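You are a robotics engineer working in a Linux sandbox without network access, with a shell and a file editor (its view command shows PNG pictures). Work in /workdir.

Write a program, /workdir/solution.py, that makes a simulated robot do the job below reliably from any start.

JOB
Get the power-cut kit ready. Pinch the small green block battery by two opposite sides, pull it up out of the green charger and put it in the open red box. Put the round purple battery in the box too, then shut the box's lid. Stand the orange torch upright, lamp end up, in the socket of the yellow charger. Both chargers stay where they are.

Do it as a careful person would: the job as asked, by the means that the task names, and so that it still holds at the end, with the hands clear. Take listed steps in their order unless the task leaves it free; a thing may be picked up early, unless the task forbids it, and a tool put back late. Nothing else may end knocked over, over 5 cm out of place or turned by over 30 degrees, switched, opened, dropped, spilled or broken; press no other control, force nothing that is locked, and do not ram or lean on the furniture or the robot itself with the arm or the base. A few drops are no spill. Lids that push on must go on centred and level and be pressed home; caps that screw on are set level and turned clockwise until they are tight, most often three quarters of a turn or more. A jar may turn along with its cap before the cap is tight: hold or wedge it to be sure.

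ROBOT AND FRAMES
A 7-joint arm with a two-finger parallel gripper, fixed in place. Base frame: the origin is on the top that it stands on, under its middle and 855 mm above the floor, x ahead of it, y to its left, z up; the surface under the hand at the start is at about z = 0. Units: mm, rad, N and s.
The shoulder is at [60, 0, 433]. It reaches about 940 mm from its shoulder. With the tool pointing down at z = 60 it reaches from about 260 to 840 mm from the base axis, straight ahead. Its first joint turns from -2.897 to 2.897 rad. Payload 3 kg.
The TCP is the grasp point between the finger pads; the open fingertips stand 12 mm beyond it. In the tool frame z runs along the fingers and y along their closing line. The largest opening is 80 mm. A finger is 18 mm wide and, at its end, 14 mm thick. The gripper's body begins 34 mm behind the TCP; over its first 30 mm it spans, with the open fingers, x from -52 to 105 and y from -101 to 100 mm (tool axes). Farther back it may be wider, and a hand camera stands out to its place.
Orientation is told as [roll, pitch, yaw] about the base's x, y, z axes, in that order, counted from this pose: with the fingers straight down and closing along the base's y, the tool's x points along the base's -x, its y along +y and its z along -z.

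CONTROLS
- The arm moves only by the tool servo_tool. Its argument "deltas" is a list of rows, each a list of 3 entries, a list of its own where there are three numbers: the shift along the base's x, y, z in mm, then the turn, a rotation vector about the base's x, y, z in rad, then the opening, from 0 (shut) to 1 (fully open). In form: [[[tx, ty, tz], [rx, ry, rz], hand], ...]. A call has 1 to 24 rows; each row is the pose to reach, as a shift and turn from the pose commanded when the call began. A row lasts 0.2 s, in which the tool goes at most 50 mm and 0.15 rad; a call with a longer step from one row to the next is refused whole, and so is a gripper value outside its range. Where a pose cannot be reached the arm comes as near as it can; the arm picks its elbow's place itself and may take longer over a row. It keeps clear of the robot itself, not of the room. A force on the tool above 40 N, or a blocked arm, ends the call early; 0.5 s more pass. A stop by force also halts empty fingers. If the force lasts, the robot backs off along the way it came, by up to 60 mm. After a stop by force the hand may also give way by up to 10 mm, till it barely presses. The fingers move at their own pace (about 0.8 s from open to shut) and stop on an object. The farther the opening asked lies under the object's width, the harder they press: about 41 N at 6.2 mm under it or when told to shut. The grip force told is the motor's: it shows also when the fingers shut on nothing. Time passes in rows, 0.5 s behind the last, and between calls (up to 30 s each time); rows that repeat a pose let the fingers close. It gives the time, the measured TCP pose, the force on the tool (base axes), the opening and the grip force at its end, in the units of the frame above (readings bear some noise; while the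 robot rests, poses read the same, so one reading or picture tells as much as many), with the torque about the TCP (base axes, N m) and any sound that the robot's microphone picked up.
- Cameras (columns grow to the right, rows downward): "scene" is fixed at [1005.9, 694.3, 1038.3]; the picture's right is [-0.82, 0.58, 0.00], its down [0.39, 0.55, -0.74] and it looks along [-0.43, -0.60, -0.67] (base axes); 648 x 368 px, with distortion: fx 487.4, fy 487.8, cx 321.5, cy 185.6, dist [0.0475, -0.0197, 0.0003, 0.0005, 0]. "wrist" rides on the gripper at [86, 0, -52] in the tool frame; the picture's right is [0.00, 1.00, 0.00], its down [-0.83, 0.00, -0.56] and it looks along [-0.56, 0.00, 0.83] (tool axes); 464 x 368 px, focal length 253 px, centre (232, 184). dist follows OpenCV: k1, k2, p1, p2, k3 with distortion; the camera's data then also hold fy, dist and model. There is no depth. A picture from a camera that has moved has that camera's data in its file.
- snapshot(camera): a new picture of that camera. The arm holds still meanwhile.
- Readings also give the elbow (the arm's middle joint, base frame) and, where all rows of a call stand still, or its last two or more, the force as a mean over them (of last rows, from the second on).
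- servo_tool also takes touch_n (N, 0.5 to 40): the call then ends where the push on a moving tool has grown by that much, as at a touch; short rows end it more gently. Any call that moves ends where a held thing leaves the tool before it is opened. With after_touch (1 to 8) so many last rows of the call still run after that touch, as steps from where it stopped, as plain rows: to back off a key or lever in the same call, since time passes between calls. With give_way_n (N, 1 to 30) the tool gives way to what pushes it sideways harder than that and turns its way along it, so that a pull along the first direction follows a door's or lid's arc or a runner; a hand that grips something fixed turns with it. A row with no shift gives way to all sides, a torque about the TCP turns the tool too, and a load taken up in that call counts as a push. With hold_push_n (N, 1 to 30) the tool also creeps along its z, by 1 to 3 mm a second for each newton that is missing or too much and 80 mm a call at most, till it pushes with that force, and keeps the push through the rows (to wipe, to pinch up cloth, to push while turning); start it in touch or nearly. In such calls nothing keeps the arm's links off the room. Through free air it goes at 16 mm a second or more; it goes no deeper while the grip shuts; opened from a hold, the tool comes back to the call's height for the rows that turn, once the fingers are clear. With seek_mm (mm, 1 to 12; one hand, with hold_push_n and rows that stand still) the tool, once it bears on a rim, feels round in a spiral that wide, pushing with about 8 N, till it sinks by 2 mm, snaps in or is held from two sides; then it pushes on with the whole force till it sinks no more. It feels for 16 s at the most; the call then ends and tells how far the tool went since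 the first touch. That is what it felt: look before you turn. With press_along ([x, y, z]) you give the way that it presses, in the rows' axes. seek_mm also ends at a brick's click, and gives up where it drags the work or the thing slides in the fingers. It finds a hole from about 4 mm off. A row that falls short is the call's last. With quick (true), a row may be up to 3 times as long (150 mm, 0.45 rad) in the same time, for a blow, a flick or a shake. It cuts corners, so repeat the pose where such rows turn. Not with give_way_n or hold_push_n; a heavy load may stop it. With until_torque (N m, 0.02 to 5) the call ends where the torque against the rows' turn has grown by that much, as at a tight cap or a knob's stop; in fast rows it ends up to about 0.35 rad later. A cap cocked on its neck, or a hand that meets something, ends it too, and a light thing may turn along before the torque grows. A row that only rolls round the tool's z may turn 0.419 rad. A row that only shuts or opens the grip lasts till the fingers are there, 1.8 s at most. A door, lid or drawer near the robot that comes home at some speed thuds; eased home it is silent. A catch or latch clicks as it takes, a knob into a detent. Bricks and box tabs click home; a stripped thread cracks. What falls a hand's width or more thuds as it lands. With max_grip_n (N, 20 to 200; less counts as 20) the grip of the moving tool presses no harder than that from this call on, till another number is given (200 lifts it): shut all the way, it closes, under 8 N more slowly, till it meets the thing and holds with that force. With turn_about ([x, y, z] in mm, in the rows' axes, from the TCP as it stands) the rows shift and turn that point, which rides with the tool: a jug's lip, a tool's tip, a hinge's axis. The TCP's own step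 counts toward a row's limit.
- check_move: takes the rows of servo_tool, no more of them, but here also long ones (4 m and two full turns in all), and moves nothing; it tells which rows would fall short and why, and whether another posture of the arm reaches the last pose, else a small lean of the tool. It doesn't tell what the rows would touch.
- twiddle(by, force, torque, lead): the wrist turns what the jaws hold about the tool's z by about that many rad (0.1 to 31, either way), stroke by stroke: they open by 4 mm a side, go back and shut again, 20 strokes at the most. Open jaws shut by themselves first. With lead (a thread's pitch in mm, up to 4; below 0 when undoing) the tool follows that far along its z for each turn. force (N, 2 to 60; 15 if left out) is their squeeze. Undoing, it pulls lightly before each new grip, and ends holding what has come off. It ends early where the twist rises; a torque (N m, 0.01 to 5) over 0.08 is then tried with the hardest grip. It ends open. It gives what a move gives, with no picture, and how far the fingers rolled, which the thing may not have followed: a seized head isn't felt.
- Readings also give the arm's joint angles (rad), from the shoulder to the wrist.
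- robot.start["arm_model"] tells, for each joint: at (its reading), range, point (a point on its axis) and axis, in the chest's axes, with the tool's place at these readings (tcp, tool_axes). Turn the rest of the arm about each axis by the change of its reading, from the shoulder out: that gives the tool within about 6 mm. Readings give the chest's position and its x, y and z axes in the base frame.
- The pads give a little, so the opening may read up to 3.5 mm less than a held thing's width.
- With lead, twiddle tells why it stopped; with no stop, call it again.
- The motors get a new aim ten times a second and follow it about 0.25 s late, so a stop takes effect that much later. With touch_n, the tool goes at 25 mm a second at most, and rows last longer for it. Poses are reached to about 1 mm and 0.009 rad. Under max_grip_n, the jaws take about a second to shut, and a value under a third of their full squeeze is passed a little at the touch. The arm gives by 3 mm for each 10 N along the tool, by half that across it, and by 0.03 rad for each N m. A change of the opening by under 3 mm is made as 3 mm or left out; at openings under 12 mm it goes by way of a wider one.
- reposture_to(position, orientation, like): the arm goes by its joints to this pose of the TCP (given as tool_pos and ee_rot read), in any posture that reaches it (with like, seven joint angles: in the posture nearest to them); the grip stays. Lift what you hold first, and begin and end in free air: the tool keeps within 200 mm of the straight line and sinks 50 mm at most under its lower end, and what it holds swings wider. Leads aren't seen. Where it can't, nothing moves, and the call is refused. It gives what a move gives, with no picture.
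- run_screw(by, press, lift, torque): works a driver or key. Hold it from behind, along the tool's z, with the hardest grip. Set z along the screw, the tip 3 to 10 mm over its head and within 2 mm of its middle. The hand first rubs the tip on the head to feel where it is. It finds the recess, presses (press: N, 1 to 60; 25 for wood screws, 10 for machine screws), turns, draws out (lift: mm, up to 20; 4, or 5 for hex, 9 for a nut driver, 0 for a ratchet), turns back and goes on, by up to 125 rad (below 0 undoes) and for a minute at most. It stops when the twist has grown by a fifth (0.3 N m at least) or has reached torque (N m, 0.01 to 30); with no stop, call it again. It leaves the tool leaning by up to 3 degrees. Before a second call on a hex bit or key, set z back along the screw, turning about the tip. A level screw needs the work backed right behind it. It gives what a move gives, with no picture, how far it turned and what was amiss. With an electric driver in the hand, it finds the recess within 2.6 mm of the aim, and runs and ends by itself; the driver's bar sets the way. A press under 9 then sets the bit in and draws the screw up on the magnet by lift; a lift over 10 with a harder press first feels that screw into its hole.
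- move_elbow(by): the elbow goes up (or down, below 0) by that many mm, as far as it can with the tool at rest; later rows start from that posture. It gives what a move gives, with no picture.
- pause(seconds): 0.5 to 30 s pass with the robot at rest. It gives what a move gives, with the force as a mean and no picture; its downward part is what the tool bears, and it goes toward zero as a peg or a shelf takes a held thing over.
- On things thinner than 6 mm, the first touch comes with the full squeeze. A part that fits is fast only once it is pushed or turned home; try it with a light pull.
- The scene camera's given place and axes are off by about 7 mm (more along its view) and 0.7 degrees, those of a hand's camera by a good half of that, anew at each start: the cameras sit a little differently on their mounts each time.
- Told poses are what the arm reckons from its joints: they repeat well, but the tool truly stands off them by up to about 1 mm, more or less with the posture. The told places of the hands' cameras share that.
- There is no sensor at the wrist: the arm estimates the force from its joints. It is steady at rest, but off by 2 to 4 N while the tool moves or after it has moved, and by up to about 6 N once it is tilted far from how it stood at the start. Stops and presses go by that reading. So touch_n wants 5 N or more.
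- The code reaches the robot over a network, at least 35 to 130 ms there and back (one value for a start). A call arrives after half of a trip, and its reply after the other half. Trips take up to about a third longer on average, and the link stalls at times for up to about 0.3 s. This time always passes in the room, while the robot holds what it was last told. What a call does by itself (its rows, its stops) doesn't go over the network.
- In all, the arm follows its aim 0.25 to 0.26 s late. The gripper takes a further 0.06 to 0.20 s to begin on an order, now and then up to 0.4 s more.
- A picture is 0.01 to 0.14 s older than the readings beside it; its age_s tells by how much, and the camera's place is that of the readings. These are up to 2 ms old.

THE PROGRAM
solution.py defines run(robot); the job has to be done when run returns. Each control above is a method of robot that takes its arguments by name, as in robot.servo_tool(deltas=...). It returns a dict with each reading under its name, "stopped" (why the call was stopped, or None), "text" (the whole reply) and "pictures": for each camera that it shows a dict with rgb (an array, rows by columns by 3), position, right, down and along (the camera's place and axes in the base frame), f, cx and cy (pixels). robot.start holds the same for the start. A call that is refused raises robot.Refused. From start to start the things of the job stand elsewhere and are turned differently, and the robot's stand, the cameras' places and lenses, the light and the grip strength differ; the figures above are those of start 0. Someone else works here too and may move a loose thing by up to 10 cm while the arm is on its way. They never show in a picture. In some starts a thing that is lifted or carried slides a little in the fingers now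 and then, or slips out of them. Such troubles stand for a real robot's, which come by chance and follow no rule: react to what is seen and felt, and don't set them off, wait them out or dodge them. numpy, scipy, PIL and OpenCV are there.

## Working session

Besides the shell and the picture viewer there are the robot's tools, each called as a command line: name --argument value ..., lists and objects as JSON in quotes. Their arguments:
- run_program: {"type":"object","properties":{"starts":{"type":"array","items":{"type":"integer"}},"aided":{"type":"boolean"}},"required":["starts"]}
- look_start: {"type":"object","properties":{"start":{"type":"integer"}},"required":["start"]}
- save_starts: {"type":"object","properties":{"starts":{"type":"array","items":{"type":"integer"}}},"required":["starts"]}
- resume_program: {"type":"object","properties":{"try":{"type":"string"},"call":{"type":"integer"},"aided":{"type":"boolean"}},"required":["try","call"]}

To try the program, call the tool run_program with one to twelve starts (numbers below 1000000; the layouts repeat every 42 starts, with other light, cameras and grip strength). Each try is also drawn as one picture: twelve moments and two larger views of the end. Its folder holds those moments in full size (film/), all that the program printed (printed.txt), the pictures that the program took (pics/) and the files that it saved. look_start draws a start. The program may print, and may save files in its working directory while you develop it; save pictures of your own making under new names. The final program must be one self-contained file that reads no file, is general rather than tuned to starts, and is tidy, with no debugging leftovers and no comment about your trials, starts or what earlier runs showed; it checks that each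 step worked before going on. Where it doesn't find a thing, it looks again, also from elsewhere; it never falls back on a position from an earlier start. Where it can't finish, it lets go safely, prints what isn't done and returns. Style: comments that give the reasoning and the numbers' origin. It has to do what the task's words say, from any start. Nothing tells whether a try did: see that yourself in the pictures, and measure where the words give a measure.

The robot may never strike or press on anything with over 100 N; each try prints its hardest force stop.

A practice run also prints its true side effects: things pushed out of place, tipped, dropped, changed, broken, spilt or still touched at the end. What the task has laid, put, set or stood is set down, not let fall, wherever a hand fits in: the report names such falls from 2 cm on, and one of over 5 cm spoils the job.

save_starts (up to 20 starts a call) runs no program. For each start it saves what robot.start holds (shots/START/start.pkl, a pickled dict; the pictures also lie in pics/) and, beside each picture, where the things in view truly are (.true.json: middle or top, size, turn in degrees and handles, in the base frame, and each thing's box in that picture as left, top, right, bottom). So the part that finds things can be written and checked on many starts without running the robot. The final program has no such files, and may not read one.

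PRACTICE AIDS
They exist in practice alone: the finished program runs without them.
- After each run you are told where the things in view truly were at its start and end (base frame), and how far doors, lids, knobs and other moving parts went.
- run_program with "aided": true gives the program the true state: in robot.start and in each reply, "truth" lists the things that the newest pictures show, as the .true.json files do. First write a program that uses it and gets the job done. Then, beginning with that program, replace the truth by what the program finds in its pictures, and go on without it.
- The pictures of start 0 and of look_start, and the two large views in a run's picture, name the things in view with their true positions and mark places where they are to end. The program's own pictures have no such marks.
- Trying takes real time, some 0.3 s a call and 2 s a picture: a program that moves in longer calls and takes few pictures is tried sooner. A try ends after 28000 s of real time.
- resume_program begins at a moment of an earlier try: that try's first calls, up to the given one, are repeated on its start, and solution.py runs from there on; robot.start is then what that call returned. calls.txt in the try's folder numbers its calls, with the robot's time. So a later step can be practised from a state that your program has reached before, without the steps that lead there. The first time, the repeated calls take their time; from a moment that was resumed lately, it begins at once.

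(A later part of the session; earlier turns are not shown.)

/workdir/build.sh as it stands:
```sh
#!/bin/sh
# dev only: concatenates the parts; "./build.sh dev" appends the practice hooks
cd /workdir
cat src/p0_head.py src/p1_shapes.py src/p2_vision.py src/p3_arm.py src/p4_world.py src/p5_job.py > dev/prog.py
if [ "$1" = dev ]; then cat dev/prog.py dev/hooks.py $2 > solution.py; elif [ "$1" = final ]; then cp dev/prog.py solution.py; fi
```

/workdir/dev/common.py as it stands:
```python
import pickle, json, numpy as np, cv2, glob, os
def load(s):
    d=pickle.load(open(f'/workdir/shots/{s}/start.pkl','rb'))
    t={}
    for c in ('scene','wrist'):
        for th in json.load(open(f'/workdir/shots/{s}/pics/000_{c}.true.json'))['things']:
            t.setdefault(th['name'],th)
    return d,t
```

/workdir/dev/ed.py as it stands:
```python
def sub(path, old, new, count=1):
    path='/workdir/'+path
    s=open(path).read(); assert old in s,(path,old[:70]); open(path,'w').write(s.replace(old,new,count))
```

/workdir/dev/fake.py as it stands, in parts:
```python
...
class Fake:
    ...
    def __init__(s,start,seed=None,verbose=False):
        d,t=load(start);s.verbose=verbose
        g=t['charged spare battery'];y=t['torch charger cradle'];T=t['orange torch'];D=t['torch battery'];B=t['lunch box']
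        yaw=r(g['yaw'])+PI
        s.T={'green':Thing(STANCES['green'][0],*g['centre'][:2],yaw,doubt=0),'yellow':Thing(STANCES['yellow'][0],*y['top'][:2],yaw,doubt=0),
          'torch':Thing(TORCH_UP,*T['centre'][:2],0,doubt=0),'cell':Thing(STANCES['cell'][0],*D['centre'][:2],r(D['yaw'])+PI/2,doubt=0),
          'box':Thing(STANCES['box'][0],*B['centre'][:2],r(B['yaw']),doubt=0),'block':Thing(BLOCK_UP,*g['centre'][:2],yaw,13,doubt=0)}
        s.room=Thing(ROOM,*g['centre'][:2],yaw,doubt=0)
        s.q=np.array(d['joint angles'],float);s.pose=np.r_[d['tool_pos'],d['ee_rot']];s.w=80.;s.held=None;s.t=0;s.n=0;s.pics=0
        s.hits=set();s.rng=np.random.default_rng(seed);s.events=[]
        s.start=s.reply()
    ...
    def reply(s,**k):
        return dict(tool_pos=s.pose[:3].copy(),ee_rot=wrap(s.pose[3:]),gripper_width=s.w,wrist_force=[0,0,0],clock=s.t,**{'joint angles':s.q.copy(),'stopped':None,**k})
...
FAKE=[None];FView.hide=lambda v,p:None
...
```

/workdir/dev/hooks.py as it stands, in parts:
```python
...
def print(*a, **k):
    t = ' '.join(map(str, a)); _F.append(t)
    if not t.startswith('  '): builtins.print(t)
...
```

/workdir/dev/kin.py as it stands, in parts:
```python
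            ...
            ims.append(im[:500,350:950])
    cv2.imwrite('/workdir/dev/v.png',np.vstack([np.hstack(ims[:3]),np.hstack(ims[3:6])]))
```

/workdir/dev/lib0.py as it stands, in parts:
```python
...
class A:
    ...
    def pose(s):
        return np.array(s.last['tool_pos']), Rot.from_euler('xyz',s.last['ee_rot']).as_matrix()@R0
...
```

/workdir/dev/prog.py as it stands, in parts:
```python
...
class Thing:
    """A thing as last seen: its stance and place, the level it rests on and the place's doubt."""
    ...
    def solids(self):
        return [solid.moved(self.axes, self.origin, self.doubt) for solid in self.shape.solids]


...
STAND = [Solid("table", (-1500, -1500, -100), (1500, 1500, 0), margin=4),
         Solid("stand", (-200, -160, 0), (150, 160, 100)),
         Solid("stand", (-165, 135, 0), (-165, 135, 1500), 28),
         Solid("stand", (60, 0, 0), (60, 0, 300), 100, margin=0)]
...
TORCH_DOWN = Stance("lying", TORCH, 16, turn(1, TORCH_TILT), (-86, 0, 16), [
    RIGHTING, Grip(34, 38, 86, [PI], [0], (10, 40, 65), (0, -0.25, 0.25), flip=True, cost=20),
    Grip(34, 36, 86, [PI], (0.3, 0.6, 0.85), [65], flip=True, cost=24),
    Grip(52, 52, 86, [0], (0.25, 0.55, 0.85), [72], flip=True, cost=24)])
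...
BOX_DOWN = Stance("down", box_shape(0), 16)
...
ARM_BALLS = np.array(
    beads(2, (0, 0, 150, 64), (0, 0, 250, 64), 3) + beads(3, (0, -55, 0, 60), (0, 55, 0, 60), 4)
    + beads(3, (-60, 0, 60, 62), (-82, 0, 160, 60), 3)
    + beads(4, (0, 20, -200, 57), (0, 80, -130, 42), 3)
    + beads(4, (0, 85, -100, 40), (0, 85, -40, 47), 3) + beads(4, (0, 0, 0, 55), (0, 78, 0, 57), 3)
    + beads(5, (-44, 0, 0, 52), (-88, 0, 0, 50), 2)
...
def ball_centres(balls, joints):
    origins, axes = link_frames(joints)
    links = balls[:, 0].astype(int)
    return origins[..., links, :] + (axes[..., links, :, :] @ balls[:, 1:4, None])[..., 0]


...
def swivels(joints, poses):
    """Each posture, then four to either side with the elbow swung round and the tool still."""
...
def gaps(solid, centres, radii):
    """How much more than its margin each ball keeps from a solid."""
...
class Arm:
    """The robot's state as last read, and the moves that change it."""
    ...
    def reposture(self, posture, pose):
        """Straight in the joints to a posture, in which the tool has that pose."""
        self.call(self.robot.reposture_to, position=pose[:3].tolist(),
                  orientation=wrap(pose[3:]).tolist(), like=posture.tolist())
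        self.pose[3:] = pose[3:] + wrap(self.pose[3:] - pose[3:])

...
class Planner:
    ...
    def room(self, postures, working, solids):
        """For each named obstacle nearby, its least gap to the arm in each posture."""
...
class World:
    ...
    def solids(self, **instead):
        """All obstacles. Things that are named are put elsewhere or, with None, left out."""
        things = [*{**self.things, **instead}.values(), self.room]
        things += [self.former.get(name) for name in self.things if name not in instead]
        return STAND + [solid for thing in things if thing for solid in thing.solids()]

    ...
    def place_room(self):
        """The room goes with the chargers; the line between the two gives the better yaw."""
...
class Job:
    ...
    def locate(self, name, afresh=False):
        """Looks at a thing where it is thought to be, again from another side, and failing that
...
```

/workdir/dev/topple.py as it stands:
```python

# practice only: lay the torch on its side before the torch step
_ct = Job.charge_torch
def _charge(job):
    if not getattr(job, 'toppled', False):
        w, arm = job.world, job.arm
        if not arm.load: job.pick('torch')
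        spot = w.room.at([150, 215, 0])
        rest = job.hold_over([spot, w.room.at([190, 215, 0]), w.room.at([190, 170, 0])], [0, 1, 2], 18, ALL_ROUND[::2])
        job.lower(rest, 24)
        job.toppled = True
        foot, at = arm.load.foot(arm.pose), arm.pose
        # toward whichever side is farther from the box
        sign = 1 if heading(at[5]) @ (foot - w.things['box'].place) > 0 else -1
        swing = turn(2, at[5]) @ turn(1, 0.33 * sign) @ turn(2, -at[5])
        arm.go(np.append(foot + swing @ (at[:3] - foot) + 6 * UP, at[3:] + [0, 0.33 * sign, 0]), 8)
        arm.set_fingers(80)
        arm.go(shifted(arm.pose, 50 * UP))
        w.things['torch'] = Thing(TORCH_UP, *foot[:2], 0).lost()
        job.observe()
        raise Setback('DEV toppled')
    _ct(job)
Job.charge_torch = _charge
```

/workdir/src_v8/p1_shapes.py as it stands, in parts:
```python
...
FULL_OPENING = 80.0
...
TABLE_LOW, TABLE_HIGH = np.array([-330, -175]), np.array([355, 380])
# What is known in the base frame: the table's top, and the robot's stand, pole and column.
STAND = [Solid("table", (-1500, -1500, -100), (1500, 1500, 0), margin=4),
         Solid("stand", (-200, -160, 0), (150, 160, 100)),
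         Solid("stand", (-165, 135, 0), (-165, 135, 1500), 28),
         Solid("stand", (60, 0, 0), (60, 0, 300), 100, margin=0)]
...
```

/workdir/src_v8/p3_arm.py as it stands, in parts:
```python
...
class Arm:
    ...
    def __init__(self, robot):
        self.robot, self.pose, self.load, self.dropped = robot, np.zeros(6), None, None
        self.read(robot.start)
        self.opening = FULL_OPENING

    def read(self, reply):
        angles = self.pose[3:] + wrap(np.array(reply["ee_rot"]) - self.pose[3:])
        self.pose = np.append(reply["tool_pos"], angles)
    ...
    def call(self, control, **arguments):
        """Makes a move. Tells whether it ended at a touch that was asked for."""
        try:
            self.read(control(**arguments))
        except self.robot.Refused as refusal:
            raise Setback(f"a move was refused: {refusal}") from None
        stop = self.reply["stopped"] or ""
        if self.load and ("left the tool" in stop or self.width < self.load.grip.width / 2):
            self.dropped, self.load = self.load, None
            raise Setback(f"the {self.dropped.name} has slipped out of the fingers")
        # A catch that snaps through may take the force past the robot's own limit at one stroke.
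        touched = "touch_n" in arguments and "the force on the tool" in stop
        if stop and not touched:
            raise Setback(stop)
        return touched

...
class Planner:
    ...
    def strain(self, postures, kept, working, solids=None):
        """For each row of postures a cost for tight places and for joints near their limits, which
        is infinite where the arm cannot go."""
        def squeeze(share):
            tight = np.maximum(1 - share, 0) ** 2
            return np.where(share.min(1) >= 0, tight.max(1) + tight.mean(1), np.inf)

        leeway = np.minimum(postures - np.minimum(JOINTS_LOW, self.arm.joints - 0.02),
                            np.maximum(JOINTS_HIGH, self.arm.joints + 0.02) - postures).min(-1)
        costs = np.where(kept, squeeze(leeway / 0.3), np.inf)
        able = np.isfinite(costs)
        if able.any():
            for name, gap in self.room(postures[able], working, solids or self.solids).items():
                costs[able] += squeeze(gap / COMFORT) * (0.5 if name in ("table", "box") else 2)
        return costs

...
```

```bash
cd /workdir; grep -v "scene:\|cal \[" runs/021_start497/trace.txt | awk '/DEV toppled/{f=1} f' | cut -c1-140 | head -120; tail -5 runs/021_start497/calls.txt | cut -c1-300
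```

```text
the torch in its charger: DEV toppled
   [124] t204 [155 723 145] [ 0.    0.59 -3.14] q[ 1.8  1.  -0.4  1.4 -0.4  0.9 -1.3] w80.0 F[0. 1. 2.]  
   [126] wrist: yellow(1.1,-0.5,0) d2
   [127] t207 [155 723 145] [ 0.    0.59 -3.14] q[ 1.8  1.  -0.4  1.4 -0.4  0.9 -1.3] w51.9 F[0. 1. 2.]  
   [128] t210 [ -9 718  66] [-0.    0.    2.14] q[ 1.8  1.1 -0.2  1.3  0.2  0.7 -0.6] w51.9 F[1. 0. 0.]  
   [130] wrist: torch(1.8,-0.9,123) d3 lying
   [131] t211 [ -9 716  66] [-0.    0.    2.15] q[ 1.8  1.1 -0.2  1.3  0.2  0.7 -0.6] w51.9 F[ 1. -0.  0.]  
   [132] t215 [ -8 715  19] [-0.    0.    2.15] q[ 1.8  1.2 -0.1  1.3  0.2  0.7 -0.6] w51.9 F[-0. -0.  1.]  
   [133] t216 [ -8 715  19] [-0.    0.    2.15] q[ 1.8  1.2 -0.1  1.3  0.2  0.7 -0.6] w33.3 F[0. 0. 1.]  
   [134] t218 [ -8 716  53] [0.   0.   2.15] q[ 1.8  1.1 -0.1  1.3  0.2  0.7 -0.6] w33.3 F[ 0.  1. -3.]  
        load sunk 0.0 axis [-0.542  0.838  0.063] centre [-43.4 770.3  55.2] true (-44.0, 771.0, 55.0, 0, 87)
   [136] wrist: 
   [137] t235 [-25 718  45] [-0.    0.   -3.12] q[ 1.7  1.1  0.   1.3 -0.1  0.7 -1.4] w33.3 F[-0.  1. -2.]  
   [138] t240 [-40 721  37] [-0.   -0.   -2.09] q[ 1.6  1.2  0.2  1.2 -0.3  0.7 -2.3] w33.3 F[ 0.  2. -1.]  
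      TRUE torch now [-74. 663.  37.] tilt 89 (was [-44. 771.  55.])
        load sunk 0.0 axis [-0.5   -0.863  0.071] centre [-73.1 665.1  40.2] true (-74.0, 663.0, 37.0, 0, 89)
   [140] wrist: 
   [141] t242 [-40 722  38] [-0.   0.  -2.1] q[ 1.6  1.2  0.2  1.2 -0.3  0.7 -2.3] w33.3 F[ 0.  2. -2.]  
   [142] t244 [-42 721  19] [-0.   -0.01 -2.09] q[ 1.6  1.2  0.2  1.2 -0.3  0.7 -2.3] w33.3 F[ 0.  2. -1.]  the row's line, as far along as 
   [143] t245 [-42 721  19] [-0.   0.  -2.1] q[ 1.6  1.2  0.2  1.2 -0.3  0.7 -2.3] w52.2 F[0. 2. 1.]  
   [144] t247 [-42 721  87] [-0.   0.  -2.1] q[ 1.5  1.1  0.2  1.3 -0.3  0.8 -2.3] w52.2 F[ 1.  1. -1.]  
   [146] wrist: torch(2.0,-0.3,-119) d7 lying
the torch in its charger: the torch lay on its side and has to be taken anew
   [147] t251 [162 768 154] [ 0.    0.59 -2.62] q[ 1.7  1.  -0.3  1.4 -0.5  0.5 -1.6] w52.2 F[ 0.  1. -0.]  
   [149] wrist: yellow(1.1,-0.8,0) d2
   [150] t255 [161 768 155] [ 0.    0.59 -2.62] q[ 1.7  1.  -0.3  1.4 -0.5  0.5 -1.6] w80.0 F[2. 1. 0.]  
   [151] t258 [-37 687 120] [ 0.    0.59 -2.54] q[ 2.1  0.9 -0.4  1.7 -0.6  0.5 -1.3] w80.0 F[0. 2. 1.]  
   [152]S t259 [-37 688 120] [ 0.01  0.59 -2.54] q[ 1.8  0.9  0.   1.6 -1.   0.7 -1.1] w80.0 F[1. 1. 0.]  
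   [153] t261 [-110  623  147] [-0.    0.59 -2.4 ] q[ 1.9  0.7  0.   1.9 -1.1  0.6 -1. ] w80.0 F[3. 1. 1.]  
   [154] t262 [-126  574   73] [ 0.   0.6 -2.1] q[ 2.   0.8 -0.1  1.9 -1.6  0.4 -0.8] w80.0 F[3. 1. 2.]  
   [156] wrist: torch(1.9,1.0,-119) d2 lying
   [157] t264 [-122  573   73] [-0.    0.6  -2.08] q[ 2.   0.8 -0.1  1.9 -1.6  0.4 -0.8] w80.0 F[1. 2. 2.]  
   [158] t268 [-105  600   27] [ 0.    0.6  -2.08] q[ 1.9  0.9 -0.1  1.8 -1.6  0.4 -0.8] w80.0 F[ 2. -0.  1.]  
   [159] t270 [-105  600   27] [ 0.    0.6  -2.08] q[ 1.9  0.9 -0.1  1.8 -1.6  0.4 -0.8] w51.6 F[ 2. -0.  1.]  
   [160] t272 [-105  600   60] [ 0.    0.59 -2.08] q[ 1.9  0.9 -0.1  1.9 -1.6  0.4 -0.8] w51.6 F[1. 0. 1.]  
   [161] t276 [-94 621 136] [ 0.    0.1  -2.09] q[ 1.4  0.8  0.5  1.8 -0.7  0.6 -1.9] w51.6 F[-0.  1. -1.]  
   [162] t279 [-114  670  151] [-0.   -0.02 -2.52] q[ 1.4  0.9  0.5  1.6 -0.5  0.8 -1.7] w51.6 F[ 0.  0. -1.]  
   [163] t283 [-134  717  165] [ 0.   -0.15 -2.96] q[ 1.5  1.   0.5  1.3 -0.3  0.9 -1.4] w51.6 F[ 0.  1. -1.]  
   [164] t287 [-110  752  178] [-0.   -0.28  2.9 ] q[ 1.4  1.   0.4  1.3 -0.2  0.8 -1.1] w51.6 F[ 2.  1. -2.]  
   [165] t291 [-88 786 189] [ 0.   -0.4   2.46] q[ 1.4  1.   0.4  1.3 -0.1  0.6 -0.8] w51.6 F[-0.  2. -2.]  
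   [166] t295 [-58 781 196] [ 0.   -0.52  2.03] q[ 1.5  0.9  0.3  1.5  0.   0.2 -0.4] w51.6 F[ 1.  0. -2.]  
   [167] t297 [-44 780 200] [ 0.   -0.59  1.83] q[ 1.6  0.9  0.1  1.6  0.1  0.1 -0.2] w0.0 F[2. 1. 2.] l; the commanded pose is now the meas
the torch in its charger: the torch has slipped out of the fingers
      TRUE torch now [-59. 825.  22.] tilt 87 (was [-72. 662.  22.])
   [169] wrist: 
   [170] t300 [ 32 623 315] [ 0.   -0.1   2.09] q[ 1.4  0.3  0.2  2.  -0.   0.8 -0.5] w0.0 F[1. 2. 0.]  
   [172] wrist: yellow(1.1,-0.6,0) d3; torch(-1.4,13.4,106) d4 lying
   [173] t305 [118 723 126] [ 0.01  0.9  -3.13] q[ 1.7  1.1 -0.1  1.2 -0.9  1.2 -0.9] w0.0 F[2. 0. 2.]  
   [175] wrist: yellow(1.2,-0.4,0) d2
   [176] t308 [118 723 126] [ 0.01  0.9  -3.14] q[ 1.7  1.1 -0.1  1.2 -0.9  1.2 -0.9] w52.2 F[2. 0. 2.]  
   [177] t310 [-38 695 112] [0.   0.56 2.77] q[ 1.8  1.2  0.1  1.  -0.6  1.3 -0.7] w52.2 F[ 3. -0.  1.]  
   [178] t312 [-68 741  81] [ 0.   -0.02  2.15] q[ 1.6  1.2  0.2  1.2 -0.3  0.8 -0.3] w52.2 F[-2.  1.  1.]  
   [179] t314 [-39 761  68] [ 0.   -0.3   1.84] q[ 1.6  1.1  0.2  1.3 -0.2  0.4 -0.1] w52.2 F[ 2. -0. -0.]  
   [181] wrist: 
   [182] t316 [-40 761  67] [-0.   -0.31  1.84] q[ 1.6  1.1  0.2  1.3 -0.2  0.4 -0.1] w52.2 F[ 2. -0.  0.]  
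   [183] t319 [-42 776  18] [-0.   -0.3   1.84] q[ 1.6  1.3  0.2  1.1 -0.2  0.4 -0.1] w52.2 F[ 2. -1. -0.]  
   [184] t321 [-42 776  18] [-0.   -0.3   1.84] q[ 1.6  1.3  0.2  1.1 -0.2  0.4 -0.1] w33.6 F[ 2. -1.  0.]  
   [185] t323 [-43 776  52] [-0.   -0.29  1.84] q[ 1.6  1.2  0.2  1.2 -0.2  0.4 -0.1] w33.6 F[1. 1. 0.]  
        load sunk 0.0 axis [-0.268  0.961  0.063] centre [-60.  838.1  55.4] true (-58.0, 826.0, 54.0, 0, 88)
   [187] wrist: 
   [188]S t337 [-43 776  52] [-0.   -0.29  1.84] q[ 1.8  1.2 -0.1  1.2  0.2  0.4 -0.3] w33.6 F[0. 0. 1.]  
   [189]S t338 [-43 776  52] [-0.   -0.29  1.84] q[ 2.   1.3 -0.4  1.2  0.7  0.5 -0.5] w33.6 F[ 1.  1. -1.]  
   [190] t342 [-28 734  44] [-0.   -0.29  2.75] q[ 1.8  1.2 -0.1  1.3  0.6  0.6 -1.5] w33.6 F[-0.  1. -2.]  
   [191] t347 [-14 694  37] [-0.   -0.3  -2.62] q[ 1.6  1.2 -0.   1.3  0.4  0.9 -2.3] w33.6 F[-2.  2. -3.]  
      TRUE torch now [-59. 667.  39.] tilt 88 (was [-58. 826.  54.])
        load sunk 0.0 axis [-0.861 -0.504  0.07 ] centre [-70.2 661.2  40.9] true (-59.0, 667.0, 39.0, 0, 88)
   [193] wrist: 
   [194] t348 [-13 694  36] [-0.   -0.3  -2.62] q[ 1.6  1.2 -0.   1.3  0.4  0.9 -2.3] w33.6 F[-2.  2. -3.]  
   [195] t350 [-13 694  18] [ 0.   -0.3  -2.62] q[ 1.6  1.2  0.   1.2  0.3  0.9 -2.3] w33.6 F[-0. -1. -2.]  the row's line, as far along as 
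   [196] t352 [-14 694  18] [ 0.   -0.29 -2.62] q[ 1.6  1.2 -0.   1.2  0.3  0.9 -2.3] w52.5 F[-0. -0.  0.]  
   [197] t354 [-14 694  85] [ 0.   -0.29 -2.62] q[ 1.6  1.   0.   1.3  0.3  0.9 -2.3] w52.5 F[ 1. -0.  0.]  
      TRUE torch now [-55. 663.  22.] tilt 87 (was [-59. 667.  39.])
   [199] wrist: 
the torch in its charger: the torch lay on its side and has to be taken anew
   [200] t358 [161 769 155] [-0.    0.59 -2.62] q[ 1.9  1.1 -0.6  1.4 -0.1  0.5 -1.9] w52.5 F[ 1. -0.  1.]  
   [202] wrist: yellow(1.2,-0.9,0) d2
   [203] t362 [-45 667  65] [-0.    0.   -2.59] q[ 1.8  1.  -0.1  1.6  0.2  0.6 -2.1] w52.5 F[-2.  2. -1.]  
   [205] wrist: torch(-0.9,-2.1,-148) d2 lying
   [206] t364 [-47 667  66] [-0.    0.   -2.59] q[ 1.8  1.  -0.1  1.6  0.2  0.6 -2.1] w52.5 F[-1.  2. -1.]  
   [207] t367 [-48 666  19] [ 0.   -0.   -2.59] q[ 1.8  1.1 -0.1  1.5  0.2  0.6 -2.1] w52.5 F[-0. -0. -1.]  
   [208] t368 [-48 666  20] [ 0.   -0.   -2.59] q[ 1.8  1.1 -0.1  1.5  0.2  0.6 -2.1] w33.3 F[-0. -0. -0.]  
   [209] t370 [-48 666  54] [ 0.   -0.   -2.59] q[ 1.8  1.  -0.1  1.6  0.2  0.6 -2.1] w33.3 F[ 1.  1. -1.]  
        load sunk 0.0 axis [-0.849 -0.525  0.064] centre [-55.6 660.7  55.9] true (-54.0, 662.0, 56.0, 0, 87)
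   [211] wrist: 
   [212] t390 [-12 652  49] [0.   0.   2.68] q[ 2.   1.  -0.3  1.6  0.5  0.6 -1.3] w33.3 F[-0.  0. -1.]  
   [213] t394 [ 24 640  43] [ 0.   -0.    1.66] q[ 2.1  1.  -0.5  1.7  0.7  0.6 -0.5] w33.3 F[ 2.  3. -2.]  
   [214]S t396 [ 24 640  43] [ 0.   -0.    1.66] q[ 1.8  1.  -0.2  1.7  0.3  0.5 -0.2] w33.3 F[ 3.  1. -2.]  
   [215]S t397 [ 24 640  43] [ 0.01 -0.    1.66] q[ 1.5  0.9  0.1  1.7 -0.1  0.5  0.1] w33.3 F[ 1.  0. -1.]  
   [216] t401 [-145  595   52] [ 0.   -0.    0.93] q[ 2.   0.9 -0.   1.8  0.1  0.5  0.9] w33.3 F[ 1.  2. -2.]  
   [217] t405 [-99 657  39] [ 0. -0.  0.] q[ 2.   1.  -0.2  1.5  0.3  0.6  1.6] w33.3 F[ 1.  1. -2.]  
      TRUE torch now [-92. 656.  41.] tilt 87 (was [-54. 662.  56.])
        load sunk 0.0 axis [0.998 0.001 0.064] centre [-89.6 656.8  40.9] true (-92.0, 656.0, 41.0, 0, 87)
   [219] wrist: 
   [220] t406 [-98 656  38] [ 0. -0.  0.] q[ 2.   1.  -0.2  1.6  0.3  0.6  1.6] w33.3 F[ 2.  1. -2.]  
   [221] t409 [-100  656   18] [-0.   -0.01 -0.01] q[ 2.   1.1 -0.2  1.5  0.3  0.6  1.6] w33.3 F[-1. -0. -2.]  the row's line, as far along 
   [222] t410 [-100  656   18] [-0.   -0.01 -0.01] q[ 2.   1.1 -0.2  1.5  0.3  0.6  1.6] w52.5 F[-1. -0. -0.]  
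   [223] t412 [-99 656  86] [ 0.   -0.01 -0.01] q[ 2.   0.9 -0.2  1.6  0.3  0.6  1.6] w52.5 F[1. 0. 2.]  
   [225] wrist: torch(2.7,-1.0,-0) d2 lying
the torch in its charger: the torch lay on its side and has to be taken anew
the torch in its charger: a move was refused: it found no way there; nothing moved
the torch in its charger: a move was refused: it found no way there; nothing moved
the torch in its charger: a move was refused: it found no way there; nothing moved
the torch in its charger: a move was refused: it found no way there; nothing moved
the torch in its charger: a move was refused: it found no way there; nothing moved
the torch in its charger: a move was refused: it found no way there; nothing moved
the torch in its charger: a move was refused: it found no way there; nothing moved
the torch in its charger: a move was refused: it found no way there; nothing moved
the torch in its charger: a move was refused: it found no way there; nothing moved
the torch in its charger: a move was refused: it found no way there; nothing moved
the torch in its charger: a move was refused: it found no way there; nothing moved
the torch in its charger: a move was refused: it found no way there; nothing moved
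the torch in its charger: a move was refused: it found no way there; nothing moved
the torch in its charger: a move was refused: it found no way there; nothing moved
the torch in its charger: a move was refused: it found no way there; nothing moved
the torch in its charger: a move was refused: it found no way there; nothing moved
the torch in its charger: a move was refused: it found no way there; nothing moved
the torch in its charger: a move was refused: it found no way there; nothing moved
the torch in its charger: a move was refused: it found no way there; nothing moved
Not done: the torch in its charger, the hand clear
cpu 98
221 408.8 s servo_tool
222 410.2 s servo_tool
223 412.2 s servo_tool
224 412.4 s snapshot
225 412.5 s snapshot
```

```bash
cd /workdir; ./build.sh; cd dev; cat > t_ref.py <<'E'
from fake import *
import pickle
L=pickle.load(open('../runs/021_start497/log.pkl','rb'));rep=[e for e in L if e[0]=='servo'][-1][1]
f=Fake(35,verbose=True);FAKE[0]=f;T=f.T;b=T['box']
T['box']=Thing(BOX_DOWN,b.x,b.y,b.yaw,doubt=0);T['torch']=Thing(TORCH_DOWN,-92,656,0,doubt=0);del T['cell'],T['block']
f.pose=np.r_[rep['tool_pos'],rep['ee_rot']];f.q=np.array(rep['joint angles']);f.w=52.5;f.start=f.reply();print(f.pose,f.q)
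_r=f.reposture_to
def rr(**k): print(k);return _r(**k)
f.reposture_to=rr
job=Job(f);w=job.world;w.surveyed=True;w.watched=['box','yellow','torch']
w.things={n:Thing(t.stance,t.x,t.y,t.yaw,t.floor,3) for n,t in T.items()};w.place_room()
job.locate('yellow')
E
python t_ref.py; grep -c "\]S " ../runs/01[5-9]*/trace.txt ../runs/02*/trace.txt | awk -F: '{s+=$2} END{print s, "swivels so far"}'; grep -l "refused" ../runs/*/trace.txt
```

```text
[-98.7   655.6    86.3     0.002  -0.012  -0.007] [ 2.018  0.93  -0.227  1.618  0.291  0.628  1.649]
   1 [113. 671. 171.] [ 0.    0.21 -0.44] [ 1.7  0.7 -0.2  1.7  0.5  0.7  1.5] 80.0 {}
{'position': [112.96112789136349, 671.3456020514782, 171.10893914585336], 'orientation': [0.0003114226740139614, 0.20920362970418926, -0.4431584895537548], 'like': [1.958837477492685, 0.8198969655816636, -0.5702795806887385, 1.705229159753991, 0.8752323935866112, 0.8180999302253981, 1.3527412521127122]}
   swivel [ 2.   0.8 -0.6  1.7  0.9  0.8  1.4]
   3 [131. 722. 162.] [ 0.    0.25 -0.52] [ 1.9  1.  -0.5  1.5  0.9  0.9  1.4] 80.0 {}
   4 [160. 734. 151.] [ 0.    0.25 -0.52] [ 1.8  1.  -0.5  1.4  0.9  0.9  1.4] 80.0 {}
183 swivels so far
../runs/021_start497/trace.txt
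```

```bash
cd /workdir; cat > dev/probe.py <<'E'

def run(robot):
    arm = Arm(robot); home, pose = arm.joints.copy(), arm.pose.copy()
    for post in swivels(home[None], pose[None])[0]:
        try:
            arm.reposture(post, pose); print('ok', np.round(post, 2), np.round(arm.joints, 2), np.round(arm.pose[:3] - pose[:3], 1))
            arm.reposture(home, pose)
        except Setback as s:
            print('NO', np.round(post, 2), s)
E
cat dev/prog.py dev/probe.py > solution.py; cd dev; python - <<'E'
from fake import *
q=np.array([ 2.018,0.93,-0.227,1.618,0.291,0.628,1.649]);pose=np.array([-98.7,655.6,86.3,0.002,-0.012,-0.007])
f=Fake(35)
for p in swivels(q[None],pose[None])[0]:
    c=ball_centres(ARM_BALLS,p);print(np.round(p,2),[int(gaps(s,c,ARM_BALLS[:,4]).min()) for s in STAND+f.room.solids()[:5]])
E
```

```text
[ 2.02  0.93 -0.23  1.62  0.29  0.63  1.65] [116, 352, 47, 159, 150, 229, 162, 140, 135]
[ 1.92  0.92 -0.12  1.62  0.14  0.61  1.74] [116, 354, 63, 161, 138, 211, 141, 118, 123]
[ 1.77  0.91  0.05  1.62 -0.09  0.61  1.87] [116, 354, 88, 161, 110, 185, 110, 86, 105]
[ 1.61  0.93  0.21  1.62 -0.31  0.63  2.01] [116, 352, 116, 159, 79, 155, 82, 55, 81]
[ 1.47  0.97  0.38  1.6  -0.54  0.68  2.13] [116, 347, 140, 155, 48, 124, 57, 25, 53]
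[ 2.11  0.95 -0.33  1.61  0.43  0.65  1.57] [116, 349, 28, 156, 161, 247, 183, 160, 146]
[ 2.25  1.01 -0.5   1.59  0.65  0.71  1.45] [116, 342, -2, 150, 179, 265, 217, 194, 165]
[ 2.39  1.09 -0.68  1.57  0.87  0.8   1.36] [116, 330, -32, 140, 196, 273, 253, 228, 183]
[ 2.51  1.2  -0.85  1.55  1.07  0.91  1.28] [116, 295, -61, 127, 213, 275, 289, 255, 200]
```

resume_program --try "021_start497" --call 225 --aided true

```text
start 497: the program ran to its end; ended at 428 s after 15 calls; force stops 0; side effects: none; picture: runs/022_start497/film.png
truly, at the start (base frame, mm): charged spare battery middle [220.0, 550.0, 38.0], turned -90.0 degrees; lunch box middle [50.0, 404.0, 22.0], turned 176.0 degrees; torch battery middle [141.0, 687.0, 16.0], turned -102.0 degrees; second lunch box lid middle [42.0, 292.0, 110.0], turned to 105.0 degrees (shut 0.0, open 105.0); orange torch middle [7.0, 615.0, 86.0], turned -112.0 degrees; torch charger cradle top [220.0, 790.0, 13.0], turned -90.0 degrees; spares cabinet bulbs drawer middle [293.0, 520.0, 375.0], slid to 0.0 (shut 0.0, open 120.0); spares cabinet plugs drawer middle [293.0, 520.0, 443.0], slid to 0.0 (shut 0.0, open 120.0); spares cabinet glides drawer middle [293.0, 520.0, 511.0], slid to 0.0 (shut 0.0, open 120.0); spares cabinet washers drawer middle [293.0, 294.0, 375.0], slid to 0.0 (shut 0.0, open 120.0); battery charger plug middle [388.0, 470.0, 125.0], turned -90.0 degrees; battery charger middle [203.0, 550.0, 17.0], turned -90.0 degrees; spares cabinet odd bits drawer middle [293.0, 181.0, 375.0], slid to 0.0 (shut 0.0, open 120.0); battery charger cord middle [332.0, 498.0, 22.0]; spares cabinet to mend drawer middle [293.0, 181.0, 443.0], slid to 0.0 (shut 0.0, open 120.0);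 torch charger plug middle [388.0, 710.0, 125.0], turned -90.0 degrees
truly, at the end (base frame, mm): lunch box middle [50.0, 405.0, 22.0], turned 176.0 degrees; second lunch box lid middle [50.0, 407.0, 67.0], turned to -0.0 degrees (shut 0.0, open 105.0); orange torch middle [-93.0, 657.0, 21.0], turned 90.0 degrees; torch charger cradle top [220.0, 790.0, 13.0], turned -90.0 degrees; battery charger middle [203.0, 550.0, 17.0], turned -90.0 degrees; torch charger middle [203.0, 790.0, 17.0], turned -90.0 degrees; torch charger cord middle [335.0, 737.0, 22.0]
truly, parts that move: second lunch box lid turns from 0 (shut) to 105 (open) degrees: 105 at the start, -0 to 105 on the way, -0 at the end; spares cabinet bulbs drawer slides from 0 (shut) to 120 (open) mm: 0 at the start, 0 to 0 on the way, 0 at the end; spares cabinet plugs drawer slides from 0 (shut) to 120 (open) mm: 0 at the start, 0 to 0 on the way, 0 at the end; spares cabinet glides drawer slides from 0 (shut) to 120 (open) mm: 0 at the start, 0 to 0 on the way, 0 at the end; spares cabinet washers drawer slides from 0 (shut) to 120 (open) mm: 0 at the start, 0 to 0 on the way, 0 at the end; spares cabinet odd bits drawer slides from 0 (shut) to 120 (open) mm: 0 at the start, 0 to 0 on the way, 0 at the end; spares cabinet to mend drawer slides from 0 (shut) to 120 (open) mm: 0 at the start, 0 to 0 on the way, 0 at the end; water softener salt lid turns from 0 (shut) to 88 (open) degrees: -0 at the start, -0 to -0 on the way, -0 at the end
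ok [ 2.02  0.93 -0.23  1.62  0.29  0.63  1.65] [ 2.02  0.93 -0.23  1.62  0.29  0.63  1.65] [ 0.1  0.  -0.1]
ok [ 1.92  0.92 -0.12  1.62  0.14  0.61  1.74] [ 1.91  0.92 -0.11  1.62  0.13  0.61  1.74] [ 0.5 -0.1 -0.1]
ok [ 1.77  0.91  0.05  1.62 -0.09  0.61  1.87] [ 1.77  0.91  0.04  1.63 -0.09  0.61  1.87] [ 0.4 -0.4  0. ]
ok [ 1.61  0.93  0.21  1.62 -0.31  0.63  2.01] [ 1.62  0.93  0.2   1.61 -0.29  0.64  1.99] [0.4 0.2 0.1]
ok [ 1.47  0.97  0.38  1.6  -0.54  0.68  2.13] [ 1.55  0.94  0.28  1.61 -0.41  0.65  2.06] [ 0.1  0.  -0.2]
ok [ 2.11  0.95 -0.33  1.61  0.43  0.65  1.57] [ 2.08  0.94 -0.3   1.61  0.38  0.65  1.6 ] [-0.2 -0.2  0. ]
NO [ 2.25  1.01 -0.5   1.59  0.65  0.71  1.45] a move was refused: it found no way there; nothing moved
NO [ 2.39  1.09 -0.68  1.57  0.87  0.8   1.36] a move was refused: it found no way there; nothing moved
NO [ 2.51  1.2  -0.85  1.55  1.07  0.91  1.28] a move was refused: it found no way there; nothing moved
```

```bash
cd /workdir; cd dev; cat > t_pole.py <<'E'
from prog import *
import pickle,glob
out=[]
for p in sorted(glob.glob('../runs/*/log.pkl')):
    n=int(p.split('start')[1].split('/')[0])
    if n%42!=35: continue
    try: L=pickle.load(open(p,'rb'))
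    except Exception as e: continue
    for e in L:
        if e[0]=='servo':
            q=np.array(e[1]['joint angles']);c=ball_centres(ARM_BALLS,q);g=gaps(STAND[2],c,ARM_BALLS[:,4])
            like=e[2].get('like')
            gl=gaps(STAND[2],ball_centres(ARM_BALLS,np.array(like)),ARM_BALLS[:,4]).min().round() if like else None
            out.append((round(g.min()),gl,int(g.argmin()),p.split('/')[2],np.round(q,2).tolist()))
for o in sorted(out,key=lambda o:o[0])[:25]: print(o)
print([o[:2] for o in out if o[1] is not None and o[1]<60])
E
python t_pole.py
```

```text
(14, None, 6, '019_start455', [2.17, 0.55, -0.56, 2.44, -0.21, 0.54, -0.72])
(15, None, 6, '021_start497', [2.24, 0.4, -0.72, 2.2, -0.07, 1.14, -0.55])
(21, None, 6, '021_start497', [2.03, 0.5, -0.29, 2.46, 0.19, 0.45, -0.44])
(22, np.float64(20.0), 6, '021_start497', [2.26, 0.4, -0.81, 2.2, 0.51, 0.73, 1.01])
(23, None, 6, '020_start455', [2.09, 0.52, -0.48, 1.98, 0.51, 0.71, 1.55])
(23, None, 6, '020_start455', [2.1, 0.58, -0.48, 1.97, 0.56, 0.69, 1.52])
(23, None, 6, '020_start455', [2.04, 0.51, -0.35, 2.08, 0.16, 0.46, 0.56])
(23, None, 6, '021_start497', [2.02, 0.56, -0.27, 2.44, 0.21, 0.42, -0.45])
(24, None, 6, '016_start35', [2.01, 0.52, -0.29, 2.43, 0.12, 0.51, -0.39])
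(24, None, 6, '020_start455', [2.04, 0.51, -0.35, 2.09, 0.16, 0.46, 0.56])
(25, None, 6, '016_start35', [1.97, 0.88, 0.14, 1.44, -1.21, 1.9, -0.72])
(25, None, 6, '020_start455', [1.96, 0.53, -0.16, 2.02, 0.12, 0.46, 0.15])
(25, None, 6, '020_start455', [1.96, 0.53, -0.16, 2.02, 0.12, 0.46, 0.15])
(25, None, 6, '020_start455', [1.96, 0.53, -0.16, 2.02, 0.12, 0.46, 0.15])
(25, None, 6, '021_start497', [2.01, 0.56, -0.27, 2.44, 0.22, 0.42, -0.46])
(26, None, 6, '016_start35', [2.16, 0.71, -0.6, 1.54, -0.2, 0.66, -1.99])
(26, None, 6, '020_start455', [2.09, 0.58, -0.47, 1.97, 0.57, 0.69, 1.5])
(27, None, 6, '020_start455', [2.08, 0.61, -0.44, 1.96, 0.56, 0.66, 1.52])
(27, None, 6, '020_start455', [2.08, 0.61, -0.44, 1.96, 0.56, 0.66, 1.52])
(28, None, 6, '016_start35', [2.1, 0.35, -0.5, 2.44, 0.17, 0.38, 1.17])
(29, None, 6, '016_start35', [2.0, 0.59, -0.26, 2.4, 0.15, 0.46, -0.4])
(29, None, 2, '019_start455', [2.09, 1.16, -0.67, 1.42, 0.85, 0.86, 0.94])
(29, None, 2, '021_start497', [2.11, 0.91, -0.77, 1.78, 0.73, 0.79, 1.3])
(30, None, 6, '016_start35', [2.07, 0.52, -0.49, 2.44, -0.31, 0.56, -0.64])
(30, None, 6, '016_start35', [1.99, 0.59, -0.26, 2.4, 0.15, 0.47, -0.41])
[(53, np.float64(50.0)), (30, np.float64(24.0)), (57, np.float64(49.0)), (41, np.float64(32.0)), (55, np.float64(51.0)), (31, np.float64(27.0)), (55, np.float64(57.0)), (55, np.float64(54.0)), (22, np.float64(20.0)), (56, np.float64(52.0)), (56, np.float64(59.0))]
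```

```bash
cd /workdir; cat > /tmp/e4.py <<'E'
import sys; sys.path.insert(0,'/workdir/dev')
from ed import sub
sub('src/p1_shapes.py','''# What is known in the base frame: the table's top, and the robot's stand, pole and column.
''','''# What is known in the base frame: the table's top, and the robot's stand, pole and column. The
# robot itself refuses postures that come within about 20 mm of the pole.
''')
sub('src/p1_shapes.py','''(-165, 135, 1500), 28),''','''(-165, 135, 1500), 28, margin=22),''')
sub('src/p3_arm.py','''        self.opening = FULL_OPENING

''','''        self.opening = FULL_OPENING
        self.refused = []  # postures that the robot would not go to

''')
sub('src/p3_arm.py','''        except self.robot.Refused as refusal:
''','''        except self.robot.Refused as refusal:
            if "like" in arguments:
                self.refused.append(np.array(arguments["like"]))
''')
sub('src/p3_arm.py','''        costs = np.where(kept, squeeze(leeway / 0.3), np.inf)
''','''        for refused in self.arm.refused:
            berth = min(0.15, 0.8 * np.abs(self.arm.joints - refused).max())
            kept = kept & (np.abs(postures - refused).max(-1) > berth).all(1)
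        costs = np.where(kept, squeeze(leeway / 0.3), np.inf)
''')
E
python /tmp/e4.py; ./build.sh; cd dev; export OMP_NUM_THREADS=1 OPENBLAS_NUM_THREADS=1; (timeout 500 python fake3.py lying 235 335 435 535 635 735  > g1.txt 2>&1 & (timeout 200 python fake.py 35; timeout 300 python fake3.py lying 1035 1135 1235 1335 835 935) > g2.txt 2>&1; wait); cat g1.txt g2.txt | cut -c1-170; sed -i 's/^    arm = Arm(robot).*/&/' probe.py; python t_right.py 35
```

```text
235 OK  146s cpu23 d0  torch->lying [143. 713.] -62 aside:torch aside:torch torch lay on its side 
335 OK  137s cpu18 d0  torch->lying [ 81. 764.] -29 aside:torch aside:torch torch lay on its side 
435 OK  164s cpu17 d0  torch->lying [239. 713.] 40 aside:torch aside:torch torch lay on its side 
535 OK  144s cpu19 d0  torch->lying [ 59. 782.] -56 aside:torch aside:torch torch lay on its side 
635 OK  167s cpu31 d0  torch->lying [191. 651.] -12 aside:torch aside:torch aside:torch torch lay on its side 
735 BAD 90s cpu20 d0  torch->lying [101. 684.] 112 aside:torch aside:torch aside:torch aside:torch aside:torch torch lay on its side |NOWAY
35 OK  181s 130c 50p sw8 dev9 cpu22 [401. 146.]   
1035 OK  165s cpu39 d0  torch->lying [230. 638.] 7 aside:torch aside:torch aside:torch torch lay on its side 
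1135 BAD 90s cpu17 d0  torch->lying [ 11. 695.] 129 aside:torch aside:torch aside:torch aside:torch aside:torch torch lay on its side |NOWAY
1235 OK  172s cpu32 d0  torch->lying [ 67. 775.] 116 aside:torch aside:torch aside:torch torch lay on its side 
1335 OK  168s cpu42 d0  torch->lying [182. 715.] 12 aside:torch aside:torch aside:torch torch lay on its side 
835 OK  192s cpu52 d0  torch->lying [ 39. 709.] -20 aside:torch aside:torch aside:torch aside:torch torch lay on its side 
935 OK  145s cpu26 d0  torch->lying [102. 670.] -169 aside:torch aside:torch torch lay on its side 
layout 35 green [220. 550.   0.] 90.0 box [-146.  170.    0.]
 -20  466 ............ |                  |                  | 700 ............ |                  |                 
  60                   |                  |                  | 677 ............ |                  |                 
 140                   |                  | 578 ............ | 663 ............ | 748 ............ | 834 ............
 220                   |                  | 572 .22......... | 658 ........2... | 744 ............ | 830 ............
 300                   |                  | 578 ............ | 663 ....1...13.. | 748 ............ | 834 ............
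30.4163761138916
```

```bash
cd /workdir/dev; export OMP_NUM_THREADS=1 OPENBLAS_NUM_THREADS=1; DIAG=4 python fake3.py lying 735 v 2>&1 | tail -32 | cut -c1-170
```

```text
   9 [104. 675.  66.] [ 0.   -0.    1.96] [ 1.6  1.  -0.2  1.6  0.2  0.6 -0.6] 52.0 {}
   12 [104. 675.  66.] [ 0.   -0.    1.96] [ 1.6  1.  -0.2  1.6  0.2  0.6 -0.6] 52.0 {}
   13 [104. 675.  19.] [ 0.   -0.    1.96] [ 1.6  1.1 -0.1  1.5  0.2  0.6 -0.6] 52.0 {}
   14 [104. 675.  19.] [ 0.   -0.    1.96] [ 1.6  1.1 -0.1  1.5  0.2  0.6 -0.6] 34 {}
   15 [104. 675.  53.] [ 0.   -0.    1.96] [ 1.6  1.  -0.2  1.6  0.2  0.6 -0.6] 34 {}
   18 [ 17. 675.  45.] [ 0.   -0.    3.07] [ 1.6  1.   0.   1.6 -0.1  0.6 -1.4] 34 {}
   19 [-70. 676.  38.] [ 0.   -0.    4.19] [ 1.5  1.1  0.2  1.5 -0.4  0.6 -2.2] 34 {}
   22 [-70. 676.  38.] [ 0.   -0.    4.19] [ 1.5  1.1  0.2  1.5 -0.4  0.6 -2.2] 34 {}
   23 [-70. 676.  20.] [ 0.   -0.    4.19] [ 1.6  1.1  0.2  1.4 -0.4  0.6 -2.2] 34 {'stopped': 'the force on the tool changed by as much as was asked'}
   24 [-70. 676.  20.] [ 0.   -0.    4.19] [ 1.6  1.1  0.2  1.4 -0.4  0.6 -2.2] 52.0 {}
   25 [-70. 676.  88.] [ 0.   -0.    4.19] [ 1.5  1.   0.3  1.5 -0.4  0.7 -2.2] 52.0 {}
x: the torch lay on its side and has to be taken anew
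   28 [160. 769. 154.] [0.   0.59 3.67] [ 1.7  1.  -0.3  1.4 -0.6  0.5 -1.6] 52.0 {}
   31 [160. 769. 154.] [0.   0.59 3.67] [ 1.7  1.  -0.3  1.4 -0.6  0.5 -1.6] 80.0 {}
   32 [-38. 688. 121.] [0.   0.59 3.74] [ 2.1  0.9 -0.3  1.7 -0.7  0.5 -1.3] 80.0 {}
   swivel [ 1.7  0.9  0.1  1.6 -1.1  0.7 -1.1]
   34 [-110.  625.  147.] [0.   0.6  3.88] [ 1.8  0.7  0.1  1.9 -1.2  0.7 -1. ] 80.0 {}
   35 [-127.  577.   73.] [0.   0.6  4.19] [ 1.9  0.8 -0.   1.9 -1.6  0.4 -0.8] 80.0 {}
   38 [-127.  577.   73.] [0.   0.6  4.19] [ 1.9  0.8 -0.   1.9 -1.6  0.4 -0.8] 80.0 {}
   39 [-111.  605.   26.] [0.   0.6  4.19] [ 1.9  1.  -0.   1.8 -1.6  0.4 -0.8] 80.0 {}
   40 [-111.  605.   26.] [0.   0.6  4.19] [ 1.9  1.  -0.   1.8 -1.6  0.4 -0.8] 52 {}
   41 [-111.  605.   60.] [0.   0.6  4.19] [ 1.9  0.9 -0.   1.8 -1.6  0.4 -0.9] 52 {}
   42 [-99. 626. 135.] [0.   0.1  4.19] [ 1.4  0.8  0.5  1.8 -0.7  0.6 -1.9] 52 {}
   43 [-118.  674.  150.] [ 0.   -0.03  3.76] [ 1.4  0.9  0.5  1.5 -0.5  0.8 -1.7] 52 {}
   44 [-138.  722.  166.] [ 0.   -0.15  3.32] [ 1.5  1.   0.5  1.3 -0.3  0.9 -1.4] 52 {}
   45 [-115.  756.  177.] [ 0.   -0.28  2.89] [ 1.4  1.1  0.5  1.2 -0.2  0.8 -1.1] 52 {}
   46 [-91. 790. 189.] [ 0.   -0.4   2.46] [ 1.4  1.   0.4  1.3 -0.1  0.6 -0.8] 52 {}
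   47 [-62. 785. 196.] [ 0.   -0.53  2.02] [ 1.5  0.9  0.3  1.5 -0.   0.2 -0.4] 52 {}
   48 [-33. 781. 203.] [ 0.   -0.65  1.59] [ 1.8  0.9 -0.1  1.6  0.1 -0.   0.1] 52 {}
   49 [-32. 741. 208.] [ 0.   -0.9   1.59] [ 1.9  0.9 -0.2  1.8  0.1 -0.5  0.1] 52 {}
x: the arm finds no free way
^ 735
```

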